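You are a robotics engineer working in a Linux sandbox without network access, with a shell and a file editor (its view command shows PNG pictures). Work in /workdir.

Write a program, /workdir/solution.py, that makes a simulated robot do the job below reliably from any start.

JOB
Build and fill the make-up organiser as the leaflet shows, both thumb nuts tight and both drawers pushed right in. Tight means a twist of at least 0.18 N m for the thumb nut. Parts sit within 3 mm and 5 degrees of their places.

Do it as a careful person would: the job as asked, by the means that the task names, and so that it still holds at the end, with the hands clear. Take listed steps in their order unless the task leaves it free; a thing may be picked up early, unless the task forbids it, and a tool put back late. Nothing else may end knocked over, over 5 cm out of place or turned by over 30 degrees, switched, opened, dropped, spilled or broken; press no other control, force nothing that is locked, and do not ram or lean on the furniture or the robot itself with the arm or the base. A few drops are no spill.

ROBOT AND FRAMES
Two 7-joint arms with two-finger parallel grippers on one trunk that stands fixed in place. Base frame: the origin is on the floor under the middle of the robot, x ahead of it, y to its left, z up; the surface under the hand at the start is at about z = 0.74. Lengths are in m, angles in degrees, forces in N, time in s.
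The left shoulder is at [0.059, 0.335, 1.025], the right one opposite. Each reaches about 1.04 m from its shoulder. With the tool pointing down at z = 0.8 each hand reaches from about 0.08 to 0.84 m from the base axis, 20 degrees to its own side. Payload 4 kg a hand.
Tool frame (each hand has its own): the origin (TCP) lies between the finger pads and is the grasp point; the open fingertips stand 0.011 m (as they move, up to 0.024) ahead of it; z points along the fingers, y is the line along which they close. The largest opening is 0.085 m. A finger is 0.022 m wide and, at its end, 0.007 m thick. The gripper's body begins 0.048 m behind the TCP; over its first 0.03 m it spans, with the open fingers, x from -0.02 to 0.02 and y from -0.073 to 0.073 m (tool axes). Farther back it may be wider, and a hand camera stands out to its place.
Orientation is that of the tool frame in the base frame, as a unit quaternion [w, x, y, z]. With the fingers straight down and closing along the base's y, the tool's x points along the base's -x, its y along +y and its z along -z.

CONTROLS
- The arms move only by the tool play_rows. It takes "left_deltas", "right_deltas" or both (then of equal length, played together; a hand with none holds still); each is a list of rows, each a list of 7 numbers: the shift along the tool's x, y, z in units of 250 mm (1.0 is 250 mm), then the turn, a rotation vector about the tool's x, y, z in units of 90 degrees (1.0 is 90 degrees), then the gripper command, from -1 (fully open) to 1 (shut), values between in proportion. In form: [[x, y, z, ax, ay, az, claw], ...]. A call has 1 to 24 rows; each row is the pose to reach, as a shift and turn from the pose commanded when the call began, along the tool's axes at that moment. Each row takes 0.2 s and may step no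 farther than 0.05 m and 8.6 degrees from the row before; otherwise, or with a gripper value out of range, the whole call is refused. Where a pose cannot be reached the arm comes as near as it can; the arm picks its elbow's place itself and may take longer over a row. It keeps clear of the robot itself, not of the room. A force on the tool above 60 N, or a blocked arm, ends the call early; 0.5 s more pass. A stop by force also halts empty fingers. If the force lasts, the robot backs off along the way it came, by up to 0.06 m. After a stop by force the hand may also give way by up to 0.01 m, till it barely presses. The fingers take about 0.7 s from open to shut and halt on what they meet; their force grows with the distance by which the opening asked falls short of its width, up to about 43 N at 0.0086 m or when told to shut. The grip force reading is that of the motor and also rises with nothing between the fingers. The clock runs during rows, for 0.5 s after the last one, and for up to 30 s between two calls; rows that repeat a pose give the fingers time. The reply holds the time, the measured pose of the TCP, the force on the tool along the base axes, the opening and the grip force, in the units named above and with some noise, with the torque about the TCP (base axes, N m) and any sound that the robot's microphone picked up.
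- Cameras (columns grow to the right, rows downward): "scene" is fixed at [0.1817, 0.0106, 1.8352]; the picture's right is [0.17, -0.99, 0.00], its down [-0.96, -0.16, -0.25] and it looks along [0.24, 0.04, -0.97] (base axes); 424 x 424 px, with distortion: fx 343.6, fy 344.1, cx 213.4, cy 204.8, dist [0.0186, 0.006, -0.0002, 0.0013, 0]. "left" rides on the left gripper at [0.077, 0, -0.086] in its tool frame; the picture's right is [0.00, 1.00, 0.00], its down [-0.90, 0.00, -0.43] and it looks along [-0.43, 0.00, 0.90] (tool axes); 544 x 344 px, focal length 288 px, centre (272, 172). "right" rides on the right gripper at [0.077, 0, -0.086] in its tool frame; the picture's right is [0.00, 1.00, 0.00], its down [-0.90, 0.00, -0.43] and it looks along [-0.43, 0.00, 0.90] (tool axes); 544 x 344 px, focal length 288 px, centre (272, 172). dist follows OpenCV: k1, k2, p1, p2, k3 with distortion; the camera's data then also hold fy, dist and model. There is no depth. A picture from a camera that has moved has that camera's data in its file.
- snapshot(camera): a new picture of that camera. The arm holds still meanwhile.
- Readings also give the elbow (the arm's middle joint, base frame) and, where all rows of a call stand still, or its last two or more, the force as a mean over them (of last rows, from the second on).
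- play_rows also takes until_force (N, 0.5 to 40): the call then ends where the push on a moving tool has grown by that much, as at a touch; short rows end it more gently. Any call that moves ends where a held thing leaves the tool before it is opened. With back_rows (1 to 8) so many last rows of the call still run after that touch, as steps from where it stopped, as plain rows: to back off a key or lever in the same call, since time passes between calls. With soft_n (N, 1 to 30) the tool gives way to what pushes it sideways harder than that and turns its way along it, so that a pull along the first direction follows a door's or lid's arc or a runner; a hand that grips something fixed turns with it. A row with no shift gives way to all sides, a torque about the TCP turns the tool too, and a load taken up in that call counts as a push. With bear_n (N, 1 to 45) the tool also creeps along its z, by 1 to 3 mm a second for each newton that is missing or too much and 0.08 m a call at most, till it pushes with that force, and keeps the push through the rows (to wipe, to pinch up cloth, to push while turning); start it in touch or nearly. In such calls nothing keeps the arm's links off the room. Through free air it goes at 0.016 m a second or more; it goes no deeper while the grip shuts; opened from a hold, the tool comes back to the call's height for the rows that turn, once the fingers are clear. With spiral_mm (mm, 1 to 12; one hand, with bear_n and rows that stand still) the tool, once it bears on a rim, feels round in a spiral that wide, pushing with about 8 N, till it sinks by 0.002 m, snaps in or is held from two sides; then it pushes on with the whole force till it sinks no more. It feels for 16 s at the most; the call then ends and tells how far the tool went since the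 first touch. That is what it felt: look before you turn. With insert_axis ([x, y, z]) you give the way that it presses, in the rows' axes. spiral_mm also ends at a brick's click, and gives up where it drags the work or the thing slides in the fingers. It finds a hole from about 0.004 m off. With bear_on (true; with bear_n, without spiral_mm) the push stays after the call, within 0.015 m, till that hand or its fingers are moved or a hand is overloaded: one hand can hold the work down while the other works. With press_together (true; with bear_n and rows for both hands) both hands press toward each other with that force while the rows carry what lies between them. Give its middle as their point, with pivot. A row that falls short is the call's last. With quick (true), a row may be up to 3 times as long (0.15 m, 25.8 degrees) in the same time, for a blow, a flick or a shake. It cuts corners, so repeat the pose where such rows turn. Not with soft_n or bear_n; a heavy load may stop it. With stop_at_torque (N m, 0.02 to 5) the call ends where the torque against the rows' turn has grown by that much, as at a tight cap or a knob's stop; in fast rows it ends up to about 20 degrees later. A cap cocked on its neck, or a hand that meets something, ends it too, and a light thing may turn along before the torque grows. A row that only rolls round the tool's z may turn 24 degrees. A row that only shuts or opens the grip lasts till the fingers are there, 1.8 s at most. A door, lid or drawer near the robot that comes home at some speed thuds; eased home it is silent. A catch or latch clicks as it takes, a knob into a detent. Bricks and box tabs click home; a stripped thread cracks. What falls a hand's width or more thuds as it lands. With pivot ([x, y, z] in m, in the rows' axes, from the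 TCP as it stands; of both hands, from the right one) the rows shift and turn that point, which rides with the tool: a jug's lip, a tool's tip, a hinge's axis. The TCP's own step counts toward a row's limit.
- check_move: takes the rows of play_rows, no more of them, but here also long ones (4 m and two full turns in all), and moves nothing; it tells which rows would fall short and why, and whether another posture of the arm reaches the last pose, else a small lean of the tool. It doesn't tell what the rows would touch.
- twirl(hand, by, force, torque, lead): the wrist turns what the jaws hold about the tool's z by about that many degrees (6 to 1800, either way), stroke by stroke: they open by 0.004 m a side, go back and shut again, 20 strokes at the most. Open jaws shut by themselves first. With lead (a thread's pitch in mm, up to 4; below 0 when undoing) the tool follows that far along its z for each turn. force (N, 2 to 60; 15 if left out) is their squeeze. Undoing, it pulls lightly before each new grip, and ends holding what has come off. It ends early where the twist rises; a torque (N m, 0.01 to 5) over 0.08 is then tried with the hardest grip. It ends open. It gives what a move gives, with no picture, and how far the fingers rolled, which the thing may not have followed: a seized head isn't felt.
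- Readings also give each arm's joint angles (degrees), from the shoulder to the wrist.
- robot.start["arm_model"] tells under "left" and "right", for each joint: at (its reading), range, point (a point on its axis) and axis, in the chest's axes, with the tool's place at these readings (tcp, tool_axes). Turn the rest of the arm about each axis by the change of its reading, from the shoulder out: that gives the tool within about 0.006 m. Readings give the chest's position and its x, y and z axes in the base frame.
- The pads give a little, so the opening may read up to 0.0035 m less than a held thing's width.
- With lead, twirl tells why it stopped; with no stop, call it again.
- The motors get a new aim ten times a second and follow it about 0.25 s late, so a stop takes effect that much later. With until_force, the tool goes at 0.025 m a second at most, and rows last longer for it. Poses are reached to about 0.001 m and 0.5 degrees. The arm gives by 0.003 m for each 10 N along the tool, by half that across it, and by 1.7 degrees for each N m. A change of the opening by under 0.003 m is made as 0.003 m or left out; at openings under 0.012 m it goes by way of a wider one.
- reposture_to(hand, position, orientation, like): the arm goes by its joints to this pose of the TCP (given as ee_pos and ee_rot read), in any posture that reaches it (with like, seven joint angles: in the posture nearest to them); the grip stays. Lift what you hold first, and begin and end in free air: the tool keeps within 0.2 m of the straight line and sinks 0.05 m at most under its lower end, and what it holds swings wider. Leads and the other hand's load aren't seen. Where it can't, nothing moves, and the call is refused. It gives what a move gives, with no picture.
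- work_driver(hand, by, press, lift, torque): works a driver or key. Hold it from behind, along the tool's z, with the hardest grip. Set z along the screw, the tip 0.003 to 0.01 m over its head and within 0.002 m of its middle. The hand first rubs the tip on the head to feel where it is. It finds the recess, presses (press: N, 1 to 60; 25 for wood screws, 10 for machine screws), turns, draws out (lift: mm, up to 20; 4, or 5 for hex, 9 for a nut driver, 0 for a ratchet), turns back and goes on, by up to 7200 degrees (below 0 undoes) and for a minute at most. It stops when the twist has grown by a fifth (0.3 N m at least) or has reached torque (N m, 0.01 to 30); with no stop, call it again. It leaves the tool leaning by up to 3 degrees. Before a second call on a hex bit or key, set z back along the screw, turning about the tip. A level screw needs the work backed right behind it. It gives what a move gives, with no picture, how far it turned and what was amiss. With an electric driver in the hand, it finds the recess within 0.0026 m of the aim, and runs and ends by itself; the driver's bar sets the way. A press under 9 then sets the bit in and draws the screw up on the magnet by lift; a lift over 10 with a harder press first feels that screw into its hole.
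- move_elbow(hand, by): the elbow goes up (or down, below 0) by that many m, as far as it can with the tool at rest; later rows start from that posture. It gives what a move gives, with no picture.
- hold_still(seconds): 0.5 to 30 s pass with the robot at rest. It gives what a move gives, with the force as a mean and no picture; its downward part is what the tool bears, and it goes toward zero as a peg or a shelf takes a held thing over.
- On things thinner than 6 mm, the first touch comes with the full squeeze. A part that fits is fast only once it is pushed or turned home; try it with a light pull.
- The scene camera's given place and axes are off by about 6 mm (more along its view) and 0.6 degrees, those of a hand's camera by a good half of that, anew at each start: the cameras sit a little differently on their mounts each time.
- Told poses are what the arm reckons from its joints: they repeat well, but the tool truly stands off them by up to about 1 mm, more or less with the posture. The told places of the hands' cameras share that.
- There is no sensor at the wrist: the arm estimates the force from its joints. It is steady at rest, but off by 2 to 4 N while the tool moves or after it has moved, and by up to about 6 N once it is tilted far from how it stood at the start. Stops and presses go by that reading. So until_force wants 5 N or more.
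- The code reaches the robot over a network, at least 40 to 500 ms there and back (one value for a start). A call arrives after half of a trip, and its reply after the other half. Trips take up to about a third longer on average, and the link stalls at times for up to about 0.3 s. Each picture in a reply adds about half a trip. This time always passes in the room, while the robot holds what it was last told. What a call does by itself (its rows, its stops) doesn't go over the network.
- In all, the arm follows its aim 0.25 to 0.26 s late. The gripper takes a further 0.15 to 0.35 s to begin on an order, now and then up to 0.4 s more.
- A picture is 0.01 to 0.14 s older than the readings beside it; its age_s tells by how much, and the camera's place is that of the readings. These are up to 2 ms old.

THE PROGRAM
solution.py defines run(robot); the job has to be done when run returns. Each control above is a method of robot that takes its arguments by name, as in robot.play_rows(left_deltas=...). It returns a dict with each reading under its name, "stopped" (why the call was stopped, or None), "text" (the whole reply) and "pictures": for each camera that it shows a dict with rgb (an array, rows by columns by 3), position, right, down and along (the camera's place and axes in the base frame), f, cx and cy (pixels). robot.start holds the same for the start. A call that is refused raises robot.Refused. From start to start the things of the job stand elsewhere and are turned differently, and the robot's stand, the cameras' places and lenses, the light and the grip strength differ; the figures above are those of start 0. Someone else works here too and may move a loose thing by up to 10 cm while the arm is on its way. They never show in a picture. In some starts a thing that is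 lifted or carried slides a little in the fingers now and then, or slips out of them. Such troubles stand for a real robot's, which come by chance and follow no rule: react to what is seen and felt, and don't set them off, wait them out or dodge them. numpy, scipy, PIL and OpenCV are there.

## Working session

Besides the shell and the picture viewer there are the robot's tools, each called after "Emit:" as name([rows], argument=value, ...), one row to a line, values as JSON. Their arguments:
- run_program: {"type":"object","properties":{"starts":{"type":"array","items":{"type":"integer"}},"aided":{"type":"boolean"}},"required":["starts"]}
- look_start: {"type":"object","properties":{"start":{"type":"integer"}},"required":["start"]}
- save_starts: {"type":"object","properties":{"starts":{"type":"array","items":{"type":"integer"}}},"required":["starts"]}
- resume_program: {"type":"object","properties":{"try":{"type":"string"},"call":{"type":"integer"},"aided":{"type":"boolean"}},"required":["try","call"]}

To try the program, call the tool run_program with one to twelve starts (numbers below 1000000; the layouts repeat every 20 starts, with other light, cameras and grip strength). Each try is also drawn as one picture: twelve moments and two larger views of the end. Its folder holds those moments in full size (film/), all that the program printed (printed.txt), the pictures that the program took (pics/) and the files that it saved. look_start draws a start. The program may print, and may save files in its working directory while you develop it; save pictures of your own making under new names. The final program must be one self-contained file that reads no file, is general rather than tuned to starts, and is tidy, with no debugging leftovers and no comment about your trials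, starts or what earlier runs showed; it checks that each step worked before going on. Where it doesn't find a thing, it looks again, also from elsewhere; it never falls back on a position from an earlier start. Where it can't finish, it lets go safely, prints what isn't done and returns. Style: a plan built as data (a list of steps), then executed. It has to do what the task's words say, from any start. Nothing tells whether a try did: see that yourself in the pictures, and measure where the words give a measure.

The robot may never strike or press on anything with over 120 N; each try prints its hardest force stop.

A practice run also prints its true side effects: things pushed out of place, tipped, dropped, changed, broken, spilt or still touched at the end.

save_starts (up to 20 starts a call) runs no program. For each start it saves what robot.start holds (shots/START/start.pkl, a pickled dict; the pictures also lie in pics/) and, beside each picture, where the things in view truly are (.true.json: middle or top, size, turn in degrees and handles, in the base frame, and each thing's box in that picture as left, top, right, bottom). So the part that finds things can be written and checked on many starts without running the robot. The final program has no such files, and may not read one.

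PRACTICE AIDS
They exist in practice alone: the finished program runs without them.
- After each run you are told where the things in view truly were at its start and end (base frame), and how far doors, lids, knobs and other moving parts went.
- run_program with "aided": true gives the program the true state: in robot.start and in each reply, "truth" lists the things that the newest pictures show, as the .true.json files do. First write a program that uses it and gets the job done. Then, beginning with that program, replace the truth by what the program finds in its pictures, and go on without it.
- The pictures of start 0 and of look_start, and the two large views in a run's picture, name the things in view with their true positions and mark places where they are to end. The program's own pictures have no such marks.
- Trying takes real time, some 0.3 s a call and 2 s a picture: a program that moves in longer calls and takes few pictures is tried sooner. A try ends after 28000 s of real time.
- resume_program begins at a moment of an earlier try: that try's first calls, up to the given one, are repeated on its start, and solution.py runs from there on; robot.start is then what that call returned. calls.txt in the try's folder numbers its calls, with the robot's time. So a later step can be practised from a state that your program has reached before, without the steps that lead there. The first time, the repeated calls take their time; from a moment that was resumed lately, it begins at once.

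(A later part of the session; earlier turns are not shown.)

Emit:
run_program(starts=[0,1,2,3,4,5,6,7,8,9,10,11], aided=true)

```text
start 0: the program ran to its end; ended at 2221 s after 947 calls; force stops 0; side effects: none; picture: runs/024_start0/film.png
truly, at the start (base frame, m): organiser base middle [0.516, 0.152, 0.777], turned -72.0 degrees; stepped wall panel middle [0.53, 0.519, 0.789], turned -92.0 degrees; stepped wall panel middle [0.528, 0.477, 0.789], turned -92.0 degrees; stepped wall panel middle [0.526, 0.435, 0.789], turned -92.0 degrees; stepped wall panel middle [0.525, 0.393, 0.789], turned -92.0 degrees; slotted divider middle [0.401, -0.083, 0.785], turned 174.0 degrees; mirror panel middle [0.397, -0.127, 0.837], turned 174.0 degrees; deck board middle [0.322, 0.13, 0.753], turned -89.0 degrees; small drawer middle [0.305, 0.366, 0.759], turned -179.0 degrees; brush cup middle [0.581, -0.343, 0.789], turned 154.0 degrees; small drawer middle [0.341, 0.492, 0.759], turned -13.0 degrees; brush cup middle [0.682, -0.169, 0.789], turned 88.0 degrees; lipstick middle [0.442, -0.344, 0.781], turned -57.0 degrees; lipstick middle [0.415, -0.219, 0.781], turned -77.0 degrees; lipstick middle [0.485, -0.287, 0.781], turned -112.0 degrees; thumb nut middle [0.292, -0.223, 0.746], turned -7.0 degrees
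truly, at the end (base frame, m): organiser base middle [0.515, 0.152, 0.777], turned -72.0 degrees; stepped wall panel middle [0.477, 0.276, 0.79], turned -72.0 degrees; stepped wall panel middle [0.503, 0.194, 0.79], turned -72.0 degrees; stepped wall panel middle [0.529, 0.112, 0.79], turned -72.0 degrees; stepped wall panel middle [0.556, 0.03, 0.79], turned -72.0 degrees; slotted divider middle [0.523, 0.155, 0.793], turned 108.0 degrees; mirror panel middle [0.565, 0.169, 0.845], turned -72.0 degrees; deck board middle [0.486, 0.143, 0.799], turned -72.0 degrees; small drawer middle [0.512, 0.061, 0.775], turned -72.0 degrees; brush cup middle [0.571, 0.08, 0.805], turned 108.0 degrees; small drawer middle [0.46, 0.225, 0.775], turned -72.0 degrees; brush cup middle [0.519, 0.243, 0.805], turned -72.0 degrees; lipstick middle [0.477, 0.169, 0.789], turned 18.0 degrees; lipstick middle [0.486, 0.143, 0.789], turned -72.0 degrees; lipstick middle [0.494, 0.117, 0.789], turned -72.0 degrees; thumb nut middle [0.439, 0.287, 0.808], turned 53.0 degrees

start 1: the program ran to its end; ended at 3342 s after 949 calls; force stops 1, the hardest at 61 N; side effects: none; picture: runs/024_start1/film.png
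truly, at the start (base frame, m): organiser base middle [0.599, 0.084, 0.777], turned 105.0 degrees; stepped wall panel middle [0.648, 0.439, 0.789], turned -118.0 degrees; stepped wall panel middle [0.628, 0.402, 0.789], turned -118.0 degrees; stepped wall panel middle [0.608, 0.365, 0.789], turned -118.0 degrees; stepped wall panel middle [0.588, 0.328, 0.789], turned -118.0 degrees; slotted divider middle [0.516, -0.144, 0.785], turned 176.0 degrees; mirror panel middle [0.513, -0.188, 0.837], turned 176.0 degrees; deck board middle [0.395, 0.11, 0.753], turned -85.0 degrees; small drawer middle [0.453, 0.369, 0.759], turned -154.0 degrees; brush cup middle [0.437, -0.275, 0.789], turned -94.0 degrees; small drawer middle [0.412, 0.506, 0.759], turned -35.0 degrees; brush cup middle [0.639, -0.262, 0.789], turned -158.0 degrees; lipstick middle [0.582, -0.354, 0.781], turned -108.0 degrees; lipstick middle [0.549, -0.286, 0.781], turned -87.0 degrees; lipstick middle [0.448, -0.342, 0.781], turned -86.0 degrees; thumb nut middle [0.378, -0.237, 0.746], turned 46.0 degrees
truly, at the end (base frame, m): organiser base middle [0.599, 0.084, 0.777], turned 105.0 degrees; stepped wall panel middle [0.632, -0.041, 0.79], turned 106.0 degrees; stepped wall panel middle [0.609, 0.042, 0.79], turned 106.0 degrees; stepped wall panel middle [0.586, 0.125, 0.79], turned 106.0 degrees; stepped wall panel middle [0.564, 0.208, 0.79], turned 106.0 degrees; slotted divider middle [0.591, 0.082, 0.793], turned 105.0 degrees; mirror panel middle [0.549, 0.07, 0.845], turned 105.0 degrees; deck board middle [0.628, 0.093, 0.799], turned -75.0 degrees; small drawer middle [0.651, 0.01, 0.775], turned 105.0 degrees; brush cup middle [0.593, -0.007, 0.805], turned -75.0 degrees; small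 drawer middle [0.606, 0.176, 0.775], turned 105.0 degrees; brush cup middle [0.548, 0.159, 0.805], turned -75.0 degrees; lipstick middle [0.636, 0.067, 0.789], turned -75.0 degrees; lipstick middle [0.629, 0.092, 0.789], turned -75.0 degrees; lipstick middle [0.621, 0.119, 0.789], turned -75.0 degrees; thumb nut middle [0.668, -0.054, 0.808], turned -5.0 degrees
thumb nut 1 Trouble("the right arm didn't get where it should")

start 2: the program ran to its end; ended at 1354 s after 791 calls; force stops 0; side effects: none; picture: runs/024_start2/film.png
truly, at the start (base frame, m): organiser base middle [0.532, 0.052, 0.777], turned -90.0 degrees; stepped wall panel middle [0.631, 0.476, 0.789], turned -81.0 degrees; stepped wall panel middle [0.637, 0.435, 0.789], turned -81.0 degrees; stepped wall panel middle [0.644, 0.393, 0.789], turned -81.0 degrees; stepped wall panel middle [0.65, 0.352, 0.789], turned -81.0 degrees; slotted divider middle [0.5, -0.153, 0.785], turned -180.0 degrees; mirror panel middle [0.5, -0.197, 0.837], turned -180.0 degrees; deck board middle [0.335, 0.126, 0.753], turned -89.0 degrees; small drawer middle [0.496, 0.343, 0.759], turned -49.0 degrees; brush cup middle [0.702, -0.27, 0.789], turned -32.0 degrees; small drawer middle [0.357, 0.433, 0.759], turned 150.0 degrees; brush cup middle [0.514, -0.288, 0.789], turned -27.0 degrees; lipstick middle [0.367, -0.343, 0.781], turned -64.0 degrees; lipstick middle [0.41, -0.241, 0.781], turned -86.0 degrees; lipstick middle [0.489, -0.359, 0.781], turned -86.0 degrees; thumb nut middle [0.343, -0.238, 0.746], turned -25.0 degrees
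truly, at the end (base frame, m): organiser base middle [0.532, 0.052, 0.777], turned -90.0 degrees; stepped wall panel middle [0.533, 0.181, 0.79], turned -91.0 degrees; stepped wall panel middle [0.533, 0.095, 0.79], turned -91.0 degrees; stepped wall panel middle [0.532, 0.009, 0.79], turned -91.0 degrees; stepped wall panel middle [0.531, -0.077, 0.79], turned -91.0 degrees; slotted divider middle [0.54, 0.052, 0.794], turned 90.0 degrees; mirror panel middle [0.583, 0.051, 0.845], turned -90.0 degrees; deck board middle [0.366, 0.099, 0.75], turned -92.0 degrees; small drawer middle [0.501, 0.137, 0.775], turned -90.0 degrees; brush cup middle [0.561, -0.035, 0.805], turned -90.0 degrees; small drawer middle [0.5, -0.034, 0.775], turned -90.0 degrees; brush cup middle [0.562, 0.138, 0.805], turned -90.0 degrees; lipstick middle [0.501, 0.08, 0.789], turned 0.0 degrees; lipstick middle [0.501, 0.052, 0.789], turned -91.0 degrees; lipstick middle [0.5, 0.026, 0.789], turned -90.0 degrees; thumb nut middle [0.343, -0.238, 0.746], turned -25.0 degrees
deck Trouble('there is no way to bring a deck to its place')

start 3: the program ran to its end; ended at 3374 s after 1480 calls; force stops 3, the hardest at 66 N; side effects: none; picture: runs/024_start3/film.png
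truly, at the start (base frame, m): organiser base middle [0.594, -0.019, 0.777], turned -104.0 degrees; stepped wall panel middle [0.591, 0.342, 0.789], turned -72.0 degrees; stepped wall panel middle [0.604, 0.302, 0.789], turned -72.0 degrees; stepped wall panel middle [0.617, 0.262, 0.789], turned -72.0 degrees; stepped wall panel middle [0.63, 0.222, 0.789], turned -72.0 degrees; slotted divider middle [0.57, -0.255, 0.785], turned -180.0 degrees; mirror panel middle [0.57, -0.299, 0.837], turned -180.0 degrees; deck board middle [0.381, -0.064, 0.753], turned -92.0 degrees; small drawer middle [0.462, 0.319, 0.759], turned -110.0 degrees; brush cup middle [0.402, -0.458, 0.789], turned -68.0 degrees; small drawer middle [0.574, 0.494, 0.759], turned -147.0 degrees; brush cup middle [0.616, -0.385, 0.789], turned -137.0 degrees; lipstick middle [0.422, -0.362, 0.781], turned -58.0 degrees; lipstick middle [0.538, -0.394, 0.781], turned -70.0 degrees; lipstick middle [0.489, -0.362, 0.781], turned -96.0 degrees; thumb nut middle [0.367, -0.324, 0.746], turned -106.0 degrees
truly, at the end (base frame, m): organiser base middle [0.594, -0.019, 0.777], turned -104.0 degrees; stepped wall panel middle [0.627, 0.105, 0.79], turned -104.0 degrees; stepped wall panel middle [0.606, 0.022, 0.79], turned -104.0 degrees; stepped wall panel middle [0.585, -0.061, 0.79], turned -104.0 degrees; stepped wall panel middle [0.564, -0.145, 0.79], turned -104.0 degrees; slotted divider middle [0.602, -0.022, 0.794], turned -104.0 degrees; mirror panel middle [0.645, -0.032, 0.845], turned -104.0 degrees; deck board middle [0.564, -0.012, 0.799], turned -104.0 degrees; small drawer middle [0.586, 0.072, 0.775], turned -104.0 degrees; small drawer middle [0.543, -0.096, 0.775], turned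 -104.0 degrees; brush cup middle [0.646, 0.056, 0.805], turned -104.0 degrees; lipstick middle [0.571, 0.014, 0.789], turned -14.0 degrees; lipstick middle [0.564, -0.012, 0.789], turned -14.0 degrees; lipstick middle [0.558, -0.038, 0.789], turned -104.0 degrees; thumb nut middle [0.527, -0.159, 0.808], turned -114.0 degrees; thumb nut middle [0.601, 0.136, 0.808], turned -95.0 degrees
thumb nut 1 Trouble("the left arm didn't get where it should")
cup 2 Trouble('the cup is nowhere to be seen')

start 4: the program ran to its end; ended at 6868 s after 1432 calls; force stops 0; side effects: none; picture: runs/024_start4/film.png
truly, at the start (base frame, m): organiser base middle [0.469, 0.204, 0.777], turned -83.0 degrees; stepped wall panel middle [0.562, 0.555, 0.789], turned -77.0 degrees; stepped wall panel middle [0.571, 0.514, 0.789], turned -77.0 degrees; stepped wall panel middle [0.58, 0.473, 0.789], turned -77.0 degrees; stepped wall panel middle [0.59, 0.432, 0.789], turned -77.0 degrees; slotted divider middle [0.436, -0.046, 0.785], turned -175.0 degrees; mirror panel middle [0.439, -0.09, 0.837], turned -175.0 degrees; deck board middle [0.298, 0.187, 0.753], turned -88.0 degrees; small drawer middle [0.319, 0.444, 0.759], turned -85.0 degrees; brush cup middle [0.454, -0.241, 0.789], turned -32.0 degrees; small drawer middle [0.337, 0.66, 0.759], turned 44.0 degrees; brush cup middle [0.576, -0.219, 0.789], turned -165.0 degrees; lipstick middle [0.231, -0.169, 0.781], turned -114.0 degrees; lipstick middle [0.376, -0.182, 0.781], turned -93.0 degrees; lipstick middle [0.329, -0.233, 0.781], turned -52.0 degrees; thumb nut middle [0.429, -0.149, 0.746], turned 4.0 degrees
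truly, at the end (base frame, m): organiser base middle [0.47, 0.204, 0.777], turned -83.0 degrees; stepped wall panel middle [0.456, 0.333, 0.79], turned -83.0 degrees; stepped wall panel middle [0.466, 0.247, 0.79], turned -83.0 degrees; stepped wall panel middle [0.476, 0.162, 0.79], turned -83.0 degrees; stepped wall panel middle [0.486, 0.076, 0.79], turned -83.0 degrees; slotted divider middle [0.478, 0.205, 0.793], turned -83.0 degrees; mirror panel middle [0.521, 0.21, 0.845], turned -83.0 degrees; deck board middle [0.439, 0.201, 0.799], turned -83.0 degrees; small drawer middle [0.449, 0.115, 0.775], turned -83.0 degrees; brush cup middle [0.489, 0.293, 0.805], turned -83.0 degrees; small drawer middle [0.429, 0.287, 0.775], turned -83.0 degrees; brush cup middle [0.509, 0.122, 0.805], turned 96.0 degrees; lipstick middle [0.436, 0.227, 0.789], turned -83.0 degrees; lipstick middle [0.438, 0.201, 0.789], turned -83.0 degrees; lipstick middle [0.442, 0.174, 0.789], turned 6.0 degrees; thumb nut middle [0.42, 0.352, 0.808], turned -1.0 degrees
thumb nut 1 Trouble("the thumb nut 1 doesn't get tight")
thumb nut 2 Trouble('there is no way to bring a nut to its place')

start 5: the program ran to its end; ended at 1646 s after 882 calls; force stops 0; side effects: none; picture: runs/024_start5/film.png
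truly, at the start (base frame, m): organiser base middle [0.649, 0.168, 0.777], turned -68.0 degrees; stepped wall panel middle [0.622, 0.585, 0.789], turned -87.0 degrees; stepped wall panel middle [0.624, 0.543, 0.789], turned -87.0 degrees; stepped wall panel middle [0.626, 0.501, 0.789], turned -87.0 degrees; stepped wall panel middle [0.629, 0.459, 0.789], turned -87.0 degrees; slotted divider middle [0.659, -0.059, 0.785], turned 176.0 degrees; mirror panel middle [0.656, -0.103, 0.837], turned 176.0 degrees; deck board middle [0.45, 0.185, 0.753], turned -95.0 degrees; small drawer middle [0.504, 0.459, 0.759], turned -87.0 degrees; brush cup middle [0.721, -0.321, 0.789], turned 37.0 degrees; small drawer middle [0.473, 0.571, 0.759], turned -92.0 degrees; brush cup middle [0.817, -0.223, 0.789], turned 118.0 degrees; lipstick middle [0.428, -0.182, 0.781], turned -90.0 degrees; lipstick middle [0.669, -0.187, 0.781], turned -104.0 degrees; lipstick middle [0.521, -0.201, 0.781], turned -64.0 degrees; thumb nut middle [0.587, -0.193, 0.746], turned 49.0 degrees
truly, at the end (base frame, m): organiser base middle [0.649, 0.168, 0.777], turned -68.0 degrees; stepped wall panel middle [0.602, 0.289, 0.79], turned -69.0 degrees; stepped wall panel middle [0.634, 0.209, 0.79], turned -69.0 degrees; stepped wall panel middle [0.666, 0.129, 0.79], turned -68.0 degrees; stepped wall panel middle [0.7, 0.326, 0.752], turned 161.0 degrees; slotted divider middle [0.656, 0.171, 0.793], turned 112.0 degrees; mirror panel middle [0.697, 0.187, 0.845], turned -68.0 degrees; deck board middle [0.551, 0.174, 0.752], turned -68.0 degrees; small drawer middle [0.504, 0.459, 0.759], turned -87.0 degrees; brush cup middle [0.721, -0.321, 0.789], turned 37.0 degrees; small drawer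 middle [0.473, 0.571, 0.759], turned -92.0 degrees; brush cup middle [0.817, -0.223, 0.789], turned 118.0 degrees; lipstick middle [0.428, -0.182, 0.781], turned -90.0 degrees; lipstick middle [0.669, -0.187, 0.781], turned -104.0 degrees; lipstick middle [0.521, -0.201, 0.781], turned -64.0 degrees; thumb nut middle [0.587, -0.193, 0.746], turned 49.0 degrees
wall 4 Trouble('there is no way to bring a wall to its place')
deck Trouble('there is no way to bring a deck to its place')
drawer 1 Trouble('there is no way to bring a drawer to its place')
drawer 2 Trouble('there is no way to bring a drawer to its place')

start 6: the program ran to its end; ended at 2052 s after 950 calls; force stops 0; side effects: none; picture: runs/024_start6/film.png
truly, at the start (base frame, m): organiser base middle [0.686, 0.127, 0.777], turned -82.0 degrees; stepped wall panel middle [0.652, 0.489, 0.789], turned -99.0 degrees; stepped wall panel middle [0.646, 0.447, 0.789], turned -99.0 degrees; stepped wall panel middle [0.639, 0.406, 0.789], turned -99.0 degrees; stepped wall panel middle [0.633, 0.364, 0.789], turned -99.0 degrees; slotted divider middle [0.644, -0.104, 0.785], turned 173.0 degrees; mirror panel middle [0.639, -0.148, 0.837], turned 173.0 degrees; deck board middle [0.516, 0.115, 0.753], turned -97.0 degrees; small drawer middle [0.51, 0.447, 0.759], turned -15.0 degrees; brush cup middle [0.505, -0.419, 0.789], turned -24.0 degrees; small drawer middle [0.59, 0.605, 0.759], turned -150.0 degrees; brush cup middle [0.771, -0.318, 0.789], turned -121.0 degrees; lipstick middle [0.513, -0.288, 0.781], turned -70.0 degrees; lipstick middle [0.591, -0.213, 0.781], turned -104.0 degrees; lipstick middle [0.613, -0.296, 0.781], turned -68.0 degrees; thumb nut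 middle [0.661, -0.231, 0.746], turned 114.0 degrees
truly, at the end (base frame, m): organiser base middle [0.686, 0.127, 0.777], turned -82.0 degrees; stepped wall panel middle [0.669, 0.255, 0.79], turned -82.0 degrees; stepped wall panel middle [0.681, 0.17, 0.79], turned -82.0 degrees; stepped wall panel middle [0.693, 0.085, 0.79], turned -82.0 degrees; stepped wall panel middle [0.705, -0.001, 0.79], turned -82.0 degrees; slotted divider middle [0.694, 0.128, 0.793], turned 98.0 degrees; mirror panel middle [0.738, 0.134, 0.845], turned -82.0 degrees; deck board middle [0.655, 0.123, 0.799], turned -82.0 degrees; small drawer middle [0.667, 0.037, 0.775], turned -82.0 degrees; brush cup middle [0.705, 0.216, 0.805], turned -82.0 degrees; small drawer middle [0.644, 0.207, 0.775], turned -82.0 degrees; brush cup middle [0.726, 0.047, 0.805], turned -82.0 degrees; lipstick middle [0.652, 0.15, 0.789], turned 8.0 degrees; lipstick middle [0.655, 0.123, 0.789], turned -82.0 degrees; lipstick middle [0.659, 0.095, 0.789], turned 98.0 degrees; thumb nut middle [0.711, -0.024, 0.768], turned 159.0 degrees
thumb nut 2 Trouble('there is no way to bring a nut to its place')

start 7: the program ran to its end; ended at 1872 s after 904 calls; force stops 0; side effects: none; picture: runs/024_start7/film.png
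truly, at the start (base frame, m): organiser base middle [0.488, 0.0, 0.777], turned 93.0 degrees; stepped wall panel middle [0.525, 0.392, 0.789], turned -110.0 degrees; stepped wall panel middle [0.511, 0.353, 0.789], turned -110.0 degrees; stepped wall panel middle [0.497, 0.313, 0.789], turned -110.0 degrees; stepped wall panel middle [0.483, 0.274, 0.789], turned -110.0 degrees; slotted divider middle [0.415, -0.249, 0.785], turned 177.0 degrees; mirror panel middle [0.413, -0.293, 0.837], turned 177.0 degrees; deck board middle [0.32, -0.02, 0.753], turned -78.0 degrees; small drawer middle [0.343, 0.228, 0.759], turned 85.0 degrees; brush cup middle [0.382, -0.548, 0.789], turned 81.0 degrees; small drawer middle [0.321, 0.382, 0.759], turned 147.0 degrees; brush cup middle [0.495, -0.506, 0.789], turned 29.0 degrees; lipstick middle [0.271, -0.409, 0.781], turned -52.0 degrees; lipstick middle [0.477, -0.411, 0.781], turned -108.0 degrees; lipstick middle [0.404, -0.399, 0.781], turned -99.0 degrees; thumb nut middle [0.616, -0.334, 0.746], turned 163.0 degrees
truly, at the end (base frame, m): organiser base middle [0.488, 0.0, 0.777], turned 93.0 degrees; stepped wall panel middle [0.493, -0.128, 0.79], turned 92.0 degrees; stepped wall panel middle [0.489, -0.042, 0.79], turned 92.0 degrees; stepped wall panel middle [0.485, 0.043, 0.79], turned 93.0 degrees; stepped wall panel middle [0.481, 0.129, 0.79], turned 92.0 degrees; slotted divider middle [0.48, 0.0, 0.793], turned 93.0 degrees; mirror panel middle [0.436, -0.002, 0.845], turned 93.0 degrees; deck board middle [0.519, 0.002, 0.799], turned -87.0 degrees; small drawer middle [0.515, 0.088, 0.775], turned 93.0 degrees; brush cup middle [0.454, 0.084, 0.805], turned 93.0 degrees; small drawer middle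 [0.523, -0.083, 0.775], turned 93.0 degrees; brush cup middle [0.462, -0.086, 0.805], turned 92.0 degrees; lipstick middle [0.52, -0.025, 0.789], turned 3.0 degrees; lipstick middle [0.519, 0.002, 0.789], turned -87.0 degrees; lipstick middle [0.518, 0.029, 0.789], turned -87.0 degrees; thumb nut middle [0.526, -0.15, 0.808], turned 162.0 degrees
thumb nut 2 Trouble('there is no way to bring a nut to its place')
solution.py:1033: RuntimeWarning: divide by zero encountered in divide
  return (leave > np.maximum(enter, 0)) & (enter < self.high[2] / eyes[:, 2:])

start 8: the program ran to its end; ended at 9800 s after 1510 calls; force stops 0; side effects: none; picture: runs/024_start8/film.png
truly, at the start (base frame, m): organiser base middle [0.597, 0.068, 0.777], turned -103.0 degrees; stepped wall panel middle [0.614, 0.44, 0.789], turned -102.0 degrees; stepped wall panel middle [0.605, 0.399, 0.789], turned -102.0 degrees; stepped wall panel middle [0.596, 0.358, 0.789], turned -102.0 degrees; stepped wall panel middle [0.587, 0.317, 0.789], turned -102.0 degrees; slotted divider middle [0.558, -0.189, 0.785], turned 179.0 degrees; mirror panel middle [0.557, -0.233, 0.837], turned 179.0 degrees; deck board middle [0.432, 0.019, 0.753], turned -91.0 degrees; small drawer middle [0.422, 0.268, 0.759], turned -125.0 degrees; brush cup middle [0.575, -0.341, 0.789], turned -66.0 degrees; small drawer middle [0.452, 0.448, 0.759], turned -159.0 degrees; brush cup middle [0.416, -0.341, 0.789], turned 177.0 degrees; lipstick middle [0.453, -0.414, 0.781], turned -87.0 degrees; lipstick middle [0.514, -0.286, 0.781], turned -100.0 degrees; lipstick middle [0.496, -0.328, 0.781], turned -101.0 degrees; thumb nut middle [0.435, -0.288, 0.746], turned 8.0 degrees
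truly, at the end (base frame, m): organiser base middle [0.598, 0.067, 0.777], turned -103.0 degrees; stepped wall panel middle [0.628, 0.193, 0.79], turned -103.0 degrees; stepped wall panel middle [0.608, 0.109, 0.79], turned -103.0 degrees; stepped wall panel middle [0.589, 0.025, 0.79], turned -103.0 degrees; stepped wall panel middle [0.57, -0.058, 0.79], turned -103.0 degrees; slotted divider middle [0.606, 0.065, 0.794], turned 77.0 degrees; mirror panel middle [0.649, 0.056, 0.845], turned -103.0 degrees; deck board middle [0.568, 0.075, 0.799], turned -103.0 degrees; small drawer middle [0.548, -0.01, 0.775], turned -103.0 degrees; brush cup middle [0.647, 0.144, 0.805], turned -103.0 degrees; small drawer middle [0.587, 0.158, 0.775], turned -103.0 degrees; brush cup middle [0.608, -0.023, 0.805], turned -103.0 degrees; lipstick middle [0.574, 0.101, 0.789], turned -13.0 degrees; lipstick middle [0.568, 0.075, 0.789], turned -104.0 degrees; lipstick middle [0.561, 0.048, 0.789], turned -14.0 degrees; thumb nut middle [0.604, 0.227, 0.815], turned -54.0 degrees
thumb nut 2 Trouble("the thumb nut 2 doesn't get tight")

start 9: the program ran to its end; ended at 2530 s after 1144 calls; force stops 0; side effects: none; picture: runs/024_start9/film.png
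truly, at the start (base frame, m): organiser base middle [0.514, 0.072, 0.777], turned -99.0 degrees; stepped wall panel middle [0.556, 0.425, 0.789], turned -83.0 degrees; stepped wall panel middle [0.562, 0.383, 0.789], turned -83.0 degrees; stepped wall panel middle [0.567, 0.342, 0.789], turned -83.0 degrees; stepped wall panel middle [0.573, 0.3, 0.789], turned -83.0 degrees; slotted divider middle [0.524, -0.152, 0.785], turned -179.0 degrees; mirror panel middle [0.525, -0.196, 0.837], turned -179.0 degrees; deck board middle [0.349, 0.09, 0.753], turned -87.0 degrees; small drawer middle [0.428, 0.401, 0.759], turned 113.0 degrees; brush cup middle [0.456, -0.468, 0.789], turned 26.0 degrees; small drawer middle [0.535, 0.518, 0.759], turned 78.0 degrees; brush cup middle [0.687, -0.276, 0.789], turned -29.0 degrees; lipstick middle [0.536, -0.373, 0.781], turned -95.0 degrees; lipstick middle [0.446, -0.254, 0.781], turned -100.0 degrees; lipstick middle [0.482, -0.31, 0.781], turned -85.0 degrees; thumb nut middle [0.313, -0.18, 0.746], turned 58.0 degrees
truly, at the end (base frame, m): organiser base middle [0.522, 0.111, 0.777], turned -92.0 degrees; stepped wall panel middle [0.525, 0.154, 0.79], turned -92.0 degrees; stepped wall panel middle [0.527, 0.24, 0.79], turned -92.0 degrees; stepped wall panel middle [0.522, 0.068, 0.79], turned -91.0 degrees; stepped wall panel middle [0.52, -0.018, 0.79], turned -91.0 degrees; slotted divider middle [0.531, 0.111, 0.793], turned 88.0 degrees; mirror panel middle [0.575, 0.11, 0.845], turned -92.0 degrees; deck board middle [0.491, 0.112, 0.799], turned -92.0 degrees; small drawer middle [0.465, -0.107, 0.783], turned -98.0 degrees; brush cup middle [0.555, 0.196, 0.805], turned -92.0 degrees; small drawer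 middle [0.494, 0.198, 0.775], turned -92.0 degrees; brush cup middle [0.551, 0.024, 0.805], turned -92.0 degrees; lipstick middle [0.492, 0.139, 0.789], turned -2.0 degrees; lipstick middle [0.492, 0.112, 0.789], turned 178.0 degrees; lipstick middle [0.49, 0.084, 0.789], turned -2.0 degrees; thumb nut middle [0.496, 0.264, 0.808], turned 86.0 degrees
thumb nut 2 Trouble('there is no way to bring a nut to its place')
drawer 2 Trouble("the drawer isn't where it was")

start 10: the program ran to its end; ended at 1674 s after 725 calls; force stops 0; side effects: none; picture: runs/024_start10/film.png
truly, at the start (base frame, m): organiser base middle [0.574, 0.106, 0.777], turned -93.0 degrees; stepped wall panel middle [0.621, 0.508, 0.789], turned -90.0 degrees; stepped wall panel middle [0.621, 0.466, 0.789], turned -90.0 degrees; stepped wall panel middle [0.621, 0.424, 0.789], turned -90.0 degrees; stepped wall panel middle [0.621, 0.382, 0.789], turned -90.0 degrees; slotted divider middle [0.545, -0.115, 0.785], turned -180.0 degrees; mirror panel middle [0.545, -0.159, 0.837], turned -180.0 degrees; deck board middle [0.397, 0.192, 0.753], turned -91.0 degrees; small drawer middle [0.496, 0.389, 0.759], turned -109.0 degrees; brush cup middle [0.423, -0.332, 0.789], turned 178.0 degrees; small drawer middle [0.61, 0.616, 0.759], turned -54.0 degrees; brush cup middle [0.566, -0.238, 0.789], turned 51.0 degrees; lipstick middle [0.509, -0.338, 0.781], turned -111.0 degrees; lipstick middle [0.369, -0.154, 0.781], turned -56.0 degrees; lipstick middle [0.572, -0.307, 0.781], turned -94.0 degrees; thumb nut middle [0.419, -0.229, 0.746], turned -75.0 degrees
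truly, at the end (base frame, m): organiser base middle [0.574, 0.106, 0.777], turned -93.0 degrees; stepped wall panel middle [0.583, 0.235, 0.79], turned -93.0 degrees; stepped wall panel middle [0.578, 0.146, 0.79], turned -93.0 degrees; stepped wall panel middle [0.574, 0.063, 0.79], turned -93.0 degrees; stepped wall panel middle [0.648, 0.152, 0.758], turned 177.0 degrees; slotted divider middle [0.545, -0.115, 0.785], turned -180.0 degrees; mirror panel middle [0.545, -0.158, 0.837], turned -180.0 degrees; deck board middle [0.397, 0.192, 0.753], turned -91.0 degrees; small drawer middle [0.496, 0.389, 0.759], turned -109.0 degrees; brush cup middle [0.423, -0.332, 0.789], turned 178.0 degrees; brush cup middle [0.566, -0.238, 0.789], turned 51.0 degrees; lipstick middle [0.509, -0.338, 0.781], turned -111.0 degrees; lipstick middle [0.369, -0.154, 0.781], turned -56.0 degrees; lipstick middle [0.572, -0.307, 0.781], turned -94.0 degrees; thumb nut middle [0.419, -0.229, 0.746], turned -75.0 degrees; thumb nut middle [0.363, -0.241, 0.746], turned 179.0 degrees
wall 4 Trouble('there is no way to bring a wall to its place')
mirror panel Trouble('there is no way to bring a mirror to its place')
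wall 2 Trouble('there is no way to bring a wall to its place')
divider Trouble('there is no way to bring a divider to its place')

start 11: the program ran to its end; ended at 2116 s after 1020 calls; force stops 1, the hardest at 83 N; side effects: none; picture: runs/024_start11/film.png
truly, at the start (base frame, m): organiser base middle [0.474, 0.161, 0.777], turned -95.0 degrees; stepped wall panel middle [0.497, 0.524, 0.789], turned -92.0 degrees; stepped wall panel middle [0.495, 0.482, 0.789], turned -92.0 degrees; stepped wall panel middle [0.494, 0.44, 0.789], turned -92.0 degrees; stepped wall panel middle [0.492, 0.398, 0.789], turned -92.0 degrees; slotted divider middle [0.473, -0.075, 0.785], turned -177.0 degrees; mirror panel middle [0.476, -0.118, 0.837], turned -177.0 degrees; deck board middle [0.297, 0.176, 0.753], turned -89.0 degrees; small drawer middle [0.336, 0.439, 0.759], turned 179.0 degrees; brush cup middle [0.637, -0.299, 0.789], turned 127.0 degrees; small drawer middle [0.515, 0.65, 0.759], turned 158.0 degrees; brush cup middle [0.73, -0.173, 0.789], turned 164.0 degrees; lipstick middle [0.349, -0.268, 0.781], turned -72.0 degrees; lipstick middle [0.377, -0.183, 0.781], turned -85.0 degrees; lipstick middle [0.423, -0.305, 0.781], turned -77.0 degrees; thumb nut middle [0.275, -0.045, 0.746], turned 130.0 degrees
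truly, at the end (base frame, m): organiser base middle [0.474, 0.161, 0.777], turned -95.0 degrees; stepped wall panel middle [0.487, 0.29, 0.79], turned -95.0 degrees; stepped wall panel middle [0.479, 0.204, 0.79], turned -96.0 degrees; stepped wall panel middle [0.471, 0.118, 0.79], turned -95.0 degrees; stepped wall panel middle [0.463, 0.033, 0.79], turned -95.0 degrees; slotted divider middle [0.482, 0.161, 0.794], turned -95.0 degrees; mirror panel middle [0.526, 0.156, 0.845], turned -95.0 degrees; deck board middle [0.443, 0.164, 0.799], turned -95.0 degrees; small drawer middle [0.435, 0.078, 0.775], turned -95.0 degrees; brush cup middle [0.512, 0.244, 0.805], turned 85.0 degrees; small drawer middle [0.451, 0.249, 0.775], turned -96.0 degrees; brush cup middle [0.496, 0.073, 0.805], turned -95.0 degrees; lipstick middle [0.445, 0.191, 0.789], turned -5.0 degrees; lipstick middle [0.443, 0.164, 0.789], turned -96.0 degrees; lipstick middle [0.441, 0.137, 0.789], turned -6.0 degrees; thumb nut middle [0.457, 0.315, 0.808], turned 165.0 degrees
thumb nut 2 Trouble('there is no way to bring a nut to its place')
```

```bash
cd /workdir && cat src/a_geom.py src/b_arm.py src/c_shapes.py
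```

```text
from collections import Counter
from contextlib import suppress
from functools import lru_cache
from itertools import product
from typing import NamedTuple, Sequence

import cv2
import numpy as np
from scipy.spatial.transform import Rotation

MM = 0.001
HANDS = ("left", "right")
TABLE = 0.74
UP = np.array([0.0, 0.0, 1.0])


# ---------------------------------------------------------------- geometry

def rot(axis, degrees):
    return Rotation.from_euler(axis, degrees, degrees=True).as_matrix()


def frame(position=(0, 0, 0), rotation=None):
    pose = np.eye(4)
    pose[:3, 3] = position
    if rotation is not None:
        pose[:3, :3] = rotation
    return pose


def shift(x=0.0, y=0.0, z=0.0):
    return frame((x, y, z))


def at(x, y, z):
    """A shift given in mm."""
    return shift(x * MM, y * MM, z * MM)


def turn(axis, degrees):
    return frame(rotation=rot(axis, degrees))


def flat(x, y, z, yaw):
    return frame((x, y, z), rot("z", yaw))


def inv(pose):
    return np.linalg.inv(pose)


def apply(pose, points):
    return np.asarray(points) @ pose[:3, :3].T + pose[:3, 3]


def from_vector(vector):
    return frame(vector[:3], cv2.Rodrigues(np.array(vector[3:], float))[0])


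def to_vector(pose):
    return np.r_[pose[:3, 3], Rotation.from_matrix(pose[:3, :3]).as_rotvec()]


def yaw_of(pose):
    return np.degrees(np.arctan2(pose[1, 0], pose[0, 0]))


def wrap(degrees, period=360.0):
    return (degrees + period / 2) % period - period / 2


def apart(a, b):
    """Distance (m) and angle (degrees) between two poses."""
    step = to_vector(inv(a) @ b)
    return np.linalg.norm(step[:3]), np.degrees(np.linalg.norm(step[3:]))


def unit(vector):
    return vector / (np.linalg.norm(vector, axis=-1, keepdims=True) + 1e-12)


def moved(poses, vectors):
    """Poses shifted along the base's axes."""
    poses = np.array(poses)
    poses[..., :3, 3] += vectors
    return poses


def between(start, end, pace=0.04):
    """Poses along the straight way to `end`, no farther apart than `pace` m and 7.5 degrees."""
    distance, angle = apart(start, end)
    count = max(1, int(np.ceil(max(distance / pace, angle / 7.5))))
    step = to_vector(inv(start) @ end)
    return np.array([start @ from_vector(step * row / count) for row in range(1, count + 1)])


# ---------------------------------------------------------------- the arms

CAMERA_MOUNT = frame((0.077, 0.0, -0.086), rot("y", -25.5) @ rot("z", 90))
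OPENING = 0.085


def euler(axes, *angles):
    return Rotation.from_euler(axes, np.stack(angles, -1), degrees=True).as_matrix()


class Kinematics:
    """An arm as shoulder, elbow and wrist, with the elbow up: enough to tell what it reaches, and how.

    Its joints are pan, lift, elbow, roll, bend and spin, in degrees. Poses and joints come in stacks.
    """

    LOW = np.array([-110, -40, 9, -110, 12, -163])
    HIGH = np.array([110, 110, 138, 110, 112, 163])

    def __init__(self, start, hand):
        model = start["arm_model"][hand]
        points = np.array(model["point"])
        self.sign = 1 if hand == "left" else -1
        self.shoulder = np.array(start["chest position"]) + [points[0, 0], points[0, 1], points[1, 2]]
        self.upper = np.linalg.norm(points[3] - points[1])
        self.fore = np.linalg.norm(points[5] - points[3])
        self.hand = np.linalg.norm(np.array(model["tcp"]) - points[5])

    def solve(self, poses):
        x, y, z = (poses[:, :3, 3] - self.hand * poses[:, :3, 2] - self.shoulder).T
        cosine = (x * x + y * y + z * z - self.upper ** 2 - self.fore ** 2) / (2 * self.upper * self.fore)
        elbow = np.arccos(np.clip(cosine, -1, 1))
        lift = np.arctan2(np.hypot(x, y), z) - np.arctan2(np.sin(elbow), self.upper / self.fore + np.cos(elbow))
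        pan, lift, elbow = np.degrees([np.arctan2(y, x), lift, elbow])
        wrist = euler("ZY", pan, lift + elbow).transpose(0, 2, 1) @ poses[:, :3, :3] * (-1, -1, 1)
        roll, bend, spin = np.degrees([np.arctan2(wrist[:, 1, 2], wrist[:, 0, 2]), np.arccos(np.clip(wrist[:, 2, 2], -1, 1)),
                                       np.arctan2(wrist[:, 2, 1], -wrist[:, 2, 0])])
        return np.stack([pan, lift, elbow, roll, bend, spin], 1)

    def room(self, joints):
        """How many degrees are left to the nearest joint's stop; those of a stretching elbow count half."""
        return np.minimum((joints - self.LOW) * (1, 1, 0.5, 1, 1, 1), self.HIGH - joints).min(1)

    def bones(self, joints):
        """The places of the elbow and the wrist."""
        pan, lift, elbow = joints.T[:3]
        middle = self.shoulder + self.upper * euler("ZY", pan, lift)[:, :, 2]
        return middle, middle + self.fore * euler("ZY", pan, lift + elbow)[:, :, 2]

    def forward(self, joints):
        pan, lift, elbow, roll, bend, spin = joints.T
        poses = np.tile(np.eye(4), (len(joints), 1, 1))
        poses[:, :3, :3] = euler("ZY", pan, lift + elbow) @ euler("ZYZ", roll, bend, spin + 180)
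        poses[:, :3, 3] = self.bones(joints)[1] + self.hand * poses[:, :3, 2]
        return poses

    def as_read(self, joints):
        """One set of joints as the arm's seven readings."""
        pan, lift, elbow, roll, bend, spin = joints
        return [float(angle) for angle in (-self.sign * pan, lift, 0, elbow, self.sign * roll, bend, self.sign * spin)]


# ---------------------------------------------------------------- the parts (sizes in mm)

OUTLINE = 1000


class Shape:
    """A part as boxes that it fills, and as points on the edges that show in pictures.

    A line or ring on a rim also names the way in which the face beside it looks: seen from behind that, it is an
    outline. Marks are rings on a face, which don't show from behind.
    """

    def __init__(self, boxes, lines=(), rings=(), rods=(), marks=()):
        self.boxes = np.array(boxes, float).reshape(-1, 3, 2) * MM
        self.low, self.high = self.boxes[:, :, 0].min(0), self.boxes[:, :, 1].max(0)
        self.bounds = np.stack([self.low, self.high], 1)[None]
        self.corners = np.array(list(product(*self.bounds[0])))
        self.middle, self.radius = (self.low + self.high) / 2, np.linalg.norm(self.high - self.low) / 2
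        self.rods = list(rods)
        self.lines = list(lines)  #dbg
        points, tangents, groups = [np.zeros((0, 3))], [np.zeros((0, 3))], [np.zeros(0, int)]
        self.faces = np.zeros((OUTLINE, 3))
        for start, end, *face in lines:
            self.faces[len(groups)] = face or 0
            start, end = np.array(start, float), np.array(end, float)
            length = np.linalg.norm(end - start)
            count = int(np.clip(length / 2, 2, 12 + length / 8))
            along = np.linspace(1.4, length - 1.4, count) / length
            points.append(start + along[:, None] * (end - start))
            tangents.append(np.tile((end - start) / length, (count, 1)))
            groups.append(np.full(count, len(groups)))
        self.first_mark = 100 + 8 * (len(groups) + len(rings))
        for centre, axis, radius, *face in [*rings, *marks]:
            first, second = np.eye(3)[(axis + 1) % 3], np.eye(3)[(axis + 2) % 3]
            count = 4 * int(np.clip(radius, 3, 20))
            angle = (np.arange(count)[:, None] + 0.5) * 2 * np.pi / count
            points.append(centre + radius * (np.cos(angle) * first + np.sin(angle) * second))
            tangents.append(np.cos(angle) * second - np.sin(angle) * first)
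            groups.append(100 + 8 * len(groups) + np.arange(count) * 4 // count)
            self.faces[groups[-1]] = face or 0
        self.points = np.vstack(points) * MM
        self.tangents = np.vstack(tangents)
        self.groups = np.concatenate(groups)

    def edges(self, eye):
        """Edge points, their directions and the edge that each is on, with the rods' outlines from `eye`.

        A rod that only rounds off a corner names the quarter in which it shows.
        """
        outline = ((eye - self.points) * self.faces[self.groups]).sum(1) < 0
        shown = ~outline | (self.groups < self.first_mark)
        points, tangents, groups = [self.points[shown]], [self.tangents[shown]], [(self.groups + OUTLINE * outline)[shown]]
        for index, (start, end, radius, *quarter) in enumerate(self.rods):
            start, end = np.array(start) * MM, np.array(end) * MM
            axis = unit(end - start)
            toward = (eye - start) - (eye - start) @ axis * axis
            lean = radius * MM / max(np.linalg.norm(toward), 1e-6)
            if lean > 0.4:
                continue
            spine = start + np.linspace(0.12, 0.88, 8)[:, None] * (end - start)
            for side in (-1, 1):
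                out = lean * unit(toward) + side * np.sqrt(1 - lean ** 2) * np.cross(axis, unit(toward))
                if quarter and (out * quarter < 0).any():
                    continue
                points.append(spine + radius * MM * out)
                tangents.append(np.tile(axis, (8, 1)))
                groups.append(np.full(8, 2 * OUTLINE + 4 * index + side))
        return np.vstack(points), np.vstack(tangents), np.concatenate(groups)

    def surface(self, pitch=0.006):
        """Points all over the part's boxes."""
        clouds = []
        for box in self.boxes:
            axes = [np.linspace(low, high, max(2, int(np.ceil((high - low) / pitch)) + 1)) for low, high in box]
            cloud = np.stack(np.meshgrid(*axes), -1).reshape(-1, 3)
            clouds.append(cloud[((cloud == box[:, 0]) | (cloud == box[:, 1])).any(1)])
        return np.vstack(clouds)


def span(middle, width):
    return middle - width / 2, middle + width / 2


def loop(corners):
    return list(zip(corners, corners[1:] + corners[:1]))


def level_loop(x, y, width, depth, z, inset=0.0):
    """The four sides of a level rectangle, less `inset` at each rounded corner."""
    (x0, x1), (y0, y1) = span(x, width), span(y, depth)
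    return ([((x0 + inset, side, z), (x1 - inset, side, z)) for side in (y0, y1)]
            + [((side, y0 + inset, z), (side, y1 - inset, z)) for side in (x0, x1)])


def sheet(outline, axis, thickness):
    """The edges of a sheet that stands across `axis`, cut to an outline of (along, z) corners."""
    def place(corner, across):
        return (across, *corner) if axis == 0 else (corner[0], across, corner[1])
    faces = [[place(corner, side * thickness / 2) for corner in outline] for side in (-1, 1)]
    return loop(faces[0]) + loop(faces[1]) + list(zip(*faces))


def round_boxes(centre, axis, radius, extent, angles=(20, 45, 70)):
    """Boxes that fill most of a cylinder."""
    boxes = []
    for angle in np.radians(angles):
        box = [extent] * 3
        box[(axis + 1) % 3] = span(centre[(axis + 1) % 3], 2 * radius * np.cos(angle))
        box[(axis + 2) % 3] = span(centre[(axis + 2) % 3], 2 * radius * np.sin(angle))
        boxes.append(box)
    return boxes


SHEET = 5.0
WALL_X = (-129.0, -43.0, 43.0, 129.0)
TAB_Y = (-35.0, 30.0)
TAB_DEPTH = 7.0
DECK_Y = -31.0
DECK_Z = 40.0
DIVIDER_Y, MIRROR_Y = 8.0, 52.0
WALL_TOP = 75.0
STUD_X, STUD_TOP = 152.0, 57.0
WELL_X = (-27.0, 0.0, 27.0)
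BASE_TOP = 16.0
SLOT = (5.5, 20.5)
WELL, WELL_DEPTH = 19.4, 8.0
DRAWER = (79.0, 58.0, 38.0)
KNOB_Z, KNOB_LENGTH = 20.0, 15.0
CUP = (78.0, 36.0, 98.0)
CORNER = 5.0
LIPSTICK = (18.0, 18.0, 82.0)
NUT_RADIUS, NUT_HEIGHT = 13.0, 13.0


def base_shape():
    lines = level_loop(0, 0, 340, 140, 0)
    for x in WALL_X:
        for y in TAB_Y:
            lines += level_loop(x, y, *SLOT, 0)
    for x in WELL_X:
        lines += level_loop(x, DECK_Y, WELL, WELL, 0)
    boxes, rods = [[(-170, 170), (-70, 70), (-8, 0)]], []
    for x in (-STUD_X, STUD_X):
        boxes += round_boxes((x, DECK_Y, 0), 2, 8, (0, DECK_Z)) + [[span(x, 4), span(DECK_Y, 4), (DECK_Z, STUD_TOP)]]
        rods += [((x, DECK_Y, 4), (x, DECK_Y, DECK_Z), 7.8), ((x, DECK_Y, 46), (x, DECK_Y, STUD_TOP - 1), 2.9)]
    return Shape(boxes, lines, rods=rods)


def wall_shape():
    front, step, rear, low, top, notch = -60, -2, 62, DECK_Z, WALL_TOP, WALL_TOP / 2
    outline = [(front, 0)]
    for y in TAB_Y:
        outline += [(y - 10, 0), (y - 10, -TAB_DEPTH), (y + 10, -TAB_DEPTH), (y + 10, 0)]
    outline += [(rear, 0), (rear, top)]
    for y in (MIRROR_Y, DIVIDER_Y):
        outline += [(y + 2.85, top), (y + 2.85, notch), (y - 2.85, notch), (y - 2.85, top)]
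    outline += [(step, top), (step, low), (DECK_Y + 10, low), (DECK_Y + 10, low + 4.6),
                (DECK_Y - 10, low + 4.6), (DECK_Y - 10, low), (front, low)]
    pieces = [((front, rear), (0, notch)), ((front, step), (notch, low)), (span(DECK_Y, 20), (low, low + 4.6)),
              ((step, DIVIDER_Y - 3), (notch, top)), ((DIVIDER_Y + 3, MIRROR_Y - 3), (notch, top)),
              ((MIRROR_Y + 3, rear), (notch, top))] + [(span(y, 20), (-TAB_DEPTH, 0)) for y in TAB_Y]
    return Shape([[span(0, SHEET), y, z] for y, z in pieces], sheet(outline, 0, SHEET))


def panel_shape(disc):
    top, notch = WALL_TOP, WALL_TOP / 2
    outline, cuts = [(-142, top), (-142, 0)], [-142]
    for x in WALL_X:
        outline += [(x - 3, 0), (x - 3, notch), (x + 3, notch), (x + 3, 0)]
        cuts += [x - 3, x + 3]
    outline += [(142, 0), (142, top)]
    cuts += [142]
    across = span(0, SHEET)
    boxes = [[(-142, 142), across, (notch, top)]] + [[x, across, (0, notch)] for x in zip(cuts[::2], cuts[1::2])]
    lines = [(start, end, 0, start[1] + end[1], 0) for start, end in sheet(outline, 1, SHEET)]
    if not disc:
        return Shape(boxes, lines)
    boxes += round_boxes((0, 0, 123), 1, 55, across, range(12, 79, 11))
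    rims, glass = [((0, y, 123), 1, 55.0, 0, y, 0) for y in across], ((0, -3.8, 126), 1, 49.85, 0, -1, 0)
    return Shape(boxes, lines, rims, marks=[glass])


def deck_shape():
    lines = level_loop(0, 0, 336, 57, SHEET)
    for x in WALL_X:
        lines += level_loop(x, 0, *SLOT, SHEET)
    for x in WELL_X:
        lines += level_loop(x, 0, WELL, WELL, SHEET)
    for x in (-STUD_X, STUD_X):
        lines += level_loop(x, 0, 6.6, 6.6, SHEET)
    return Shape([[(-168, 168), (-28.5, 28.5), (0, SHEET)]], lines)


def tub_shape(size, side, knob):
    width, depth, height = size
    lines = [(start, end, *sign * unit(np.add(start, end) * (1, 1, 0))) for sign, less, inset in ((1, 0, 4), (-1, 2 * side, 3))
             for start, end in level_loop(0, 0, width - less, depth - less, height - 0.6, inset)]
    lines += level_loop(0, 0, width, depth, 0.6, 4)
    boxes = [[span(0, width - 3), span(0, depth - 3), (0, side)]]
    for sign in (-1, 1):
        boxes += [[span(sign * (width - side) / 2, side), span(0, depth - 2 * CORNER), (0, height)],
                  [span(0, width - 2 * CORNER), span(sign * (depth - side) / 2, side), (0, height)]]
    rods, rings = [], []
    for x, y in product((-1, 1), (-1, 1)):
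        boxes.append([span(x * (width / 2 - 3.6), 4), span(y * (depth / 2 - 3.6), 4), (0, height)])
        axis = (x * (width / 2 - CORNER), y * (depth / 2 - CORNER))
        rods.append(((*axis, 0), (*axis, height), CORNER, (x, y, 0)))
    if knob:
        ends = (-depth / 2 - KNOB_LENGTH, -depth / 2)
        boxes += round_boxes((0, 0, KNOB_Z), 1, 7, ends)
        rods.append(((0, ends[0], KNOB_Z), (0, ends[1], KNOB_Z), 7.3))
        rings.append(((0, ends[0], KNOB_Z), 1, 7.3))
    return Shape(boxes, lines, rings, rods)


def lipstick_shape():
    width, _, height = LIPSTICK
    sides = span(0, width - 0.3)
    lines = [line for z in (height - 0.25, 0.25) for line in level_loop(0, 0, width - 0.5, width - 0.5, z, 1)]
    lines += [((x, y, 0), (x, y, height)) for x, y in product(sides, sides)]
    return Shape([[span(0, width - 0.6), span(0, width - 0.6), (0, height)]], lines)


def nut_shape():
    rings = [((0, 0, NUT_HEIGHT), 2, NUT_RADIUS), ((0, 0, NUT_HEIGHT), 2, 3.2), ((0, 0, 4), 2, NUT_RADIUS)]
    return Shape(round_boxes((0, 0, 0), 2, NUT_RADIUS, (0, NUT_HEIGHT)), rings=rings)


def rack_shape(axis, size, slots):
    """A plate with a pair of rails for each sheet that stands across `axis`."""
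    boxes = [[span(0, size[0]), span(0, size[1]), (0, 8)]]
    for place in slots:
        for side in (-1, 1):
            boxes.append([span(0, size[0]), span(0, size[1]), (8, 25)])
            boxes[-1][axis] = span(place + side * 6, 5)
    return Shape(boxes)


def leaflet_shape():
    """The board, with the prop behind it in steps."""
    boxes = [[(-211, 211), (y, y + 43), (0.53 * y, 325 - 1.34 * y)] for y in (0, 43, 86, 129)]
    corners = [(-210, 0, 320), (-210, 0, 0), (210, 0, 0), (210, 0, 320)]
    return Shape(boxes, list(zip(corners, corners[1:])))


def fingertip(gap):
    """How far (m) the fingertips stand ahead of the TCP at this opening."""
    return 0.0243 - 0.05715 + np.sqrt(0.05715 ** 2 - (gap / 2 - 0.0057) ** 2)


@lru_cache(None)
def gripper_shape(millimetres, camera=True):
    """The hand at this opening; without the camera's housing, as that camera sees it."""
    half, tip = millimetres / 2, fingertip(millimetres * MM) / MM
    boxes = [[(-20, 20), (-40, 40), (-80, -48)], [(-40, 40), (-45, 45), (-310, -78)], [(-57, -30), (-17, 17), (-119, -81)],
             [(30, 84), (-44, 44), (-167, -136)]] + [[(36, 100), (-14, 14), (-126, -81)]] * camera
    for side in (-1, 1):
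        for x, y, z in (((-11, 11), (half, half + 7.5), (tip - 38, tip)),
                        ((-8, 8), (half + 7, half + 14), (tip - 38, tip - 7)),
                        ((-14, 14), (half + 1, half + 25), (tip - 60, tip - 37)),
                        ((-20, 20), (max(half - 16, 3), half + 16), (-75, tip - 40)),
                        ((-14, 14), (half + 20, half / 2 + 53), (-80, tip - 47))):
            boxes.append([x, sorted((side * y[0], side * y[1])), z])
    return Shape(boxes)


RACKED_WALLS, RACKED_PANELS = (-63.0, -21.0, 21.0, 63.0), (22.0, -22.0)
SHAPES = {"base": base_shape(), "wall": wall_shape(), "mirror": panel_shape(True), "divider": panel_shape(False),
          "deck": deck_shape(), "nut": nut_shape(), "drawer": tub_shape(DRAWER, 2.5, True),
          "cup": tub_shape(CUP, 2.5, False), "lipstick": lipstick_shape(), "leaflet": leaflet_shape(),
          "wall rack": rack_shape(0, (168, 112), RACKED_WALLS), "panel rack": rack_shape(1, (202, 82), RACKED_PANELS),
          "deck rest": Shape([[(-120, 120), (-16, 16), (0, 11)]]), "unknown": Shape([[(150, 1100), (-900, 900), (0, 300)]])}
TUBS = {"drawer": DRAWER, "cup": CUP}
FRAME_PARTS = ("wall", "mirror", "divider", "deck")
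STANDERS = ("nut", "drawer", "cup", "lipstick")
PARTS = FRAME_PARTS + STANDERS
COLOUR_OF = {"base": "pine", "wall": "white", "mirror": "pink", "divider": "pink", "deck": "cherry", "nut": "gold",
             "drawer": "green", "cup": "purple", "leaflet": "white", "wall rack": "oak", "panel rack": "oak"}


class Thing:
    """A part and its pose: in the robot's base frame, or in the frame of the hand or thing that holds it."""

    def __init__(self, kind, pose, colour=None, holder=None):
        self.kind, self.pose, self.holder = kind, pose, holder
        self.colour = colour or COLOUR_OF.get(kind)
        self.shape = SHAPES[kind]

    def placed(self, tools=None):
        if self.holder is None:
            return self.pose
        return (tools[self.holder] if self.holder in HANDS else self.holder.placed(tools)) @ self.pose

    def pivot(self):
        """The frame, in the holder's axes, in which the pose may be off: at the TCP, else at the thing."""
        return np.eye(4) if self.holder in HANDS else shift(*self.pose[:3, 3])
```

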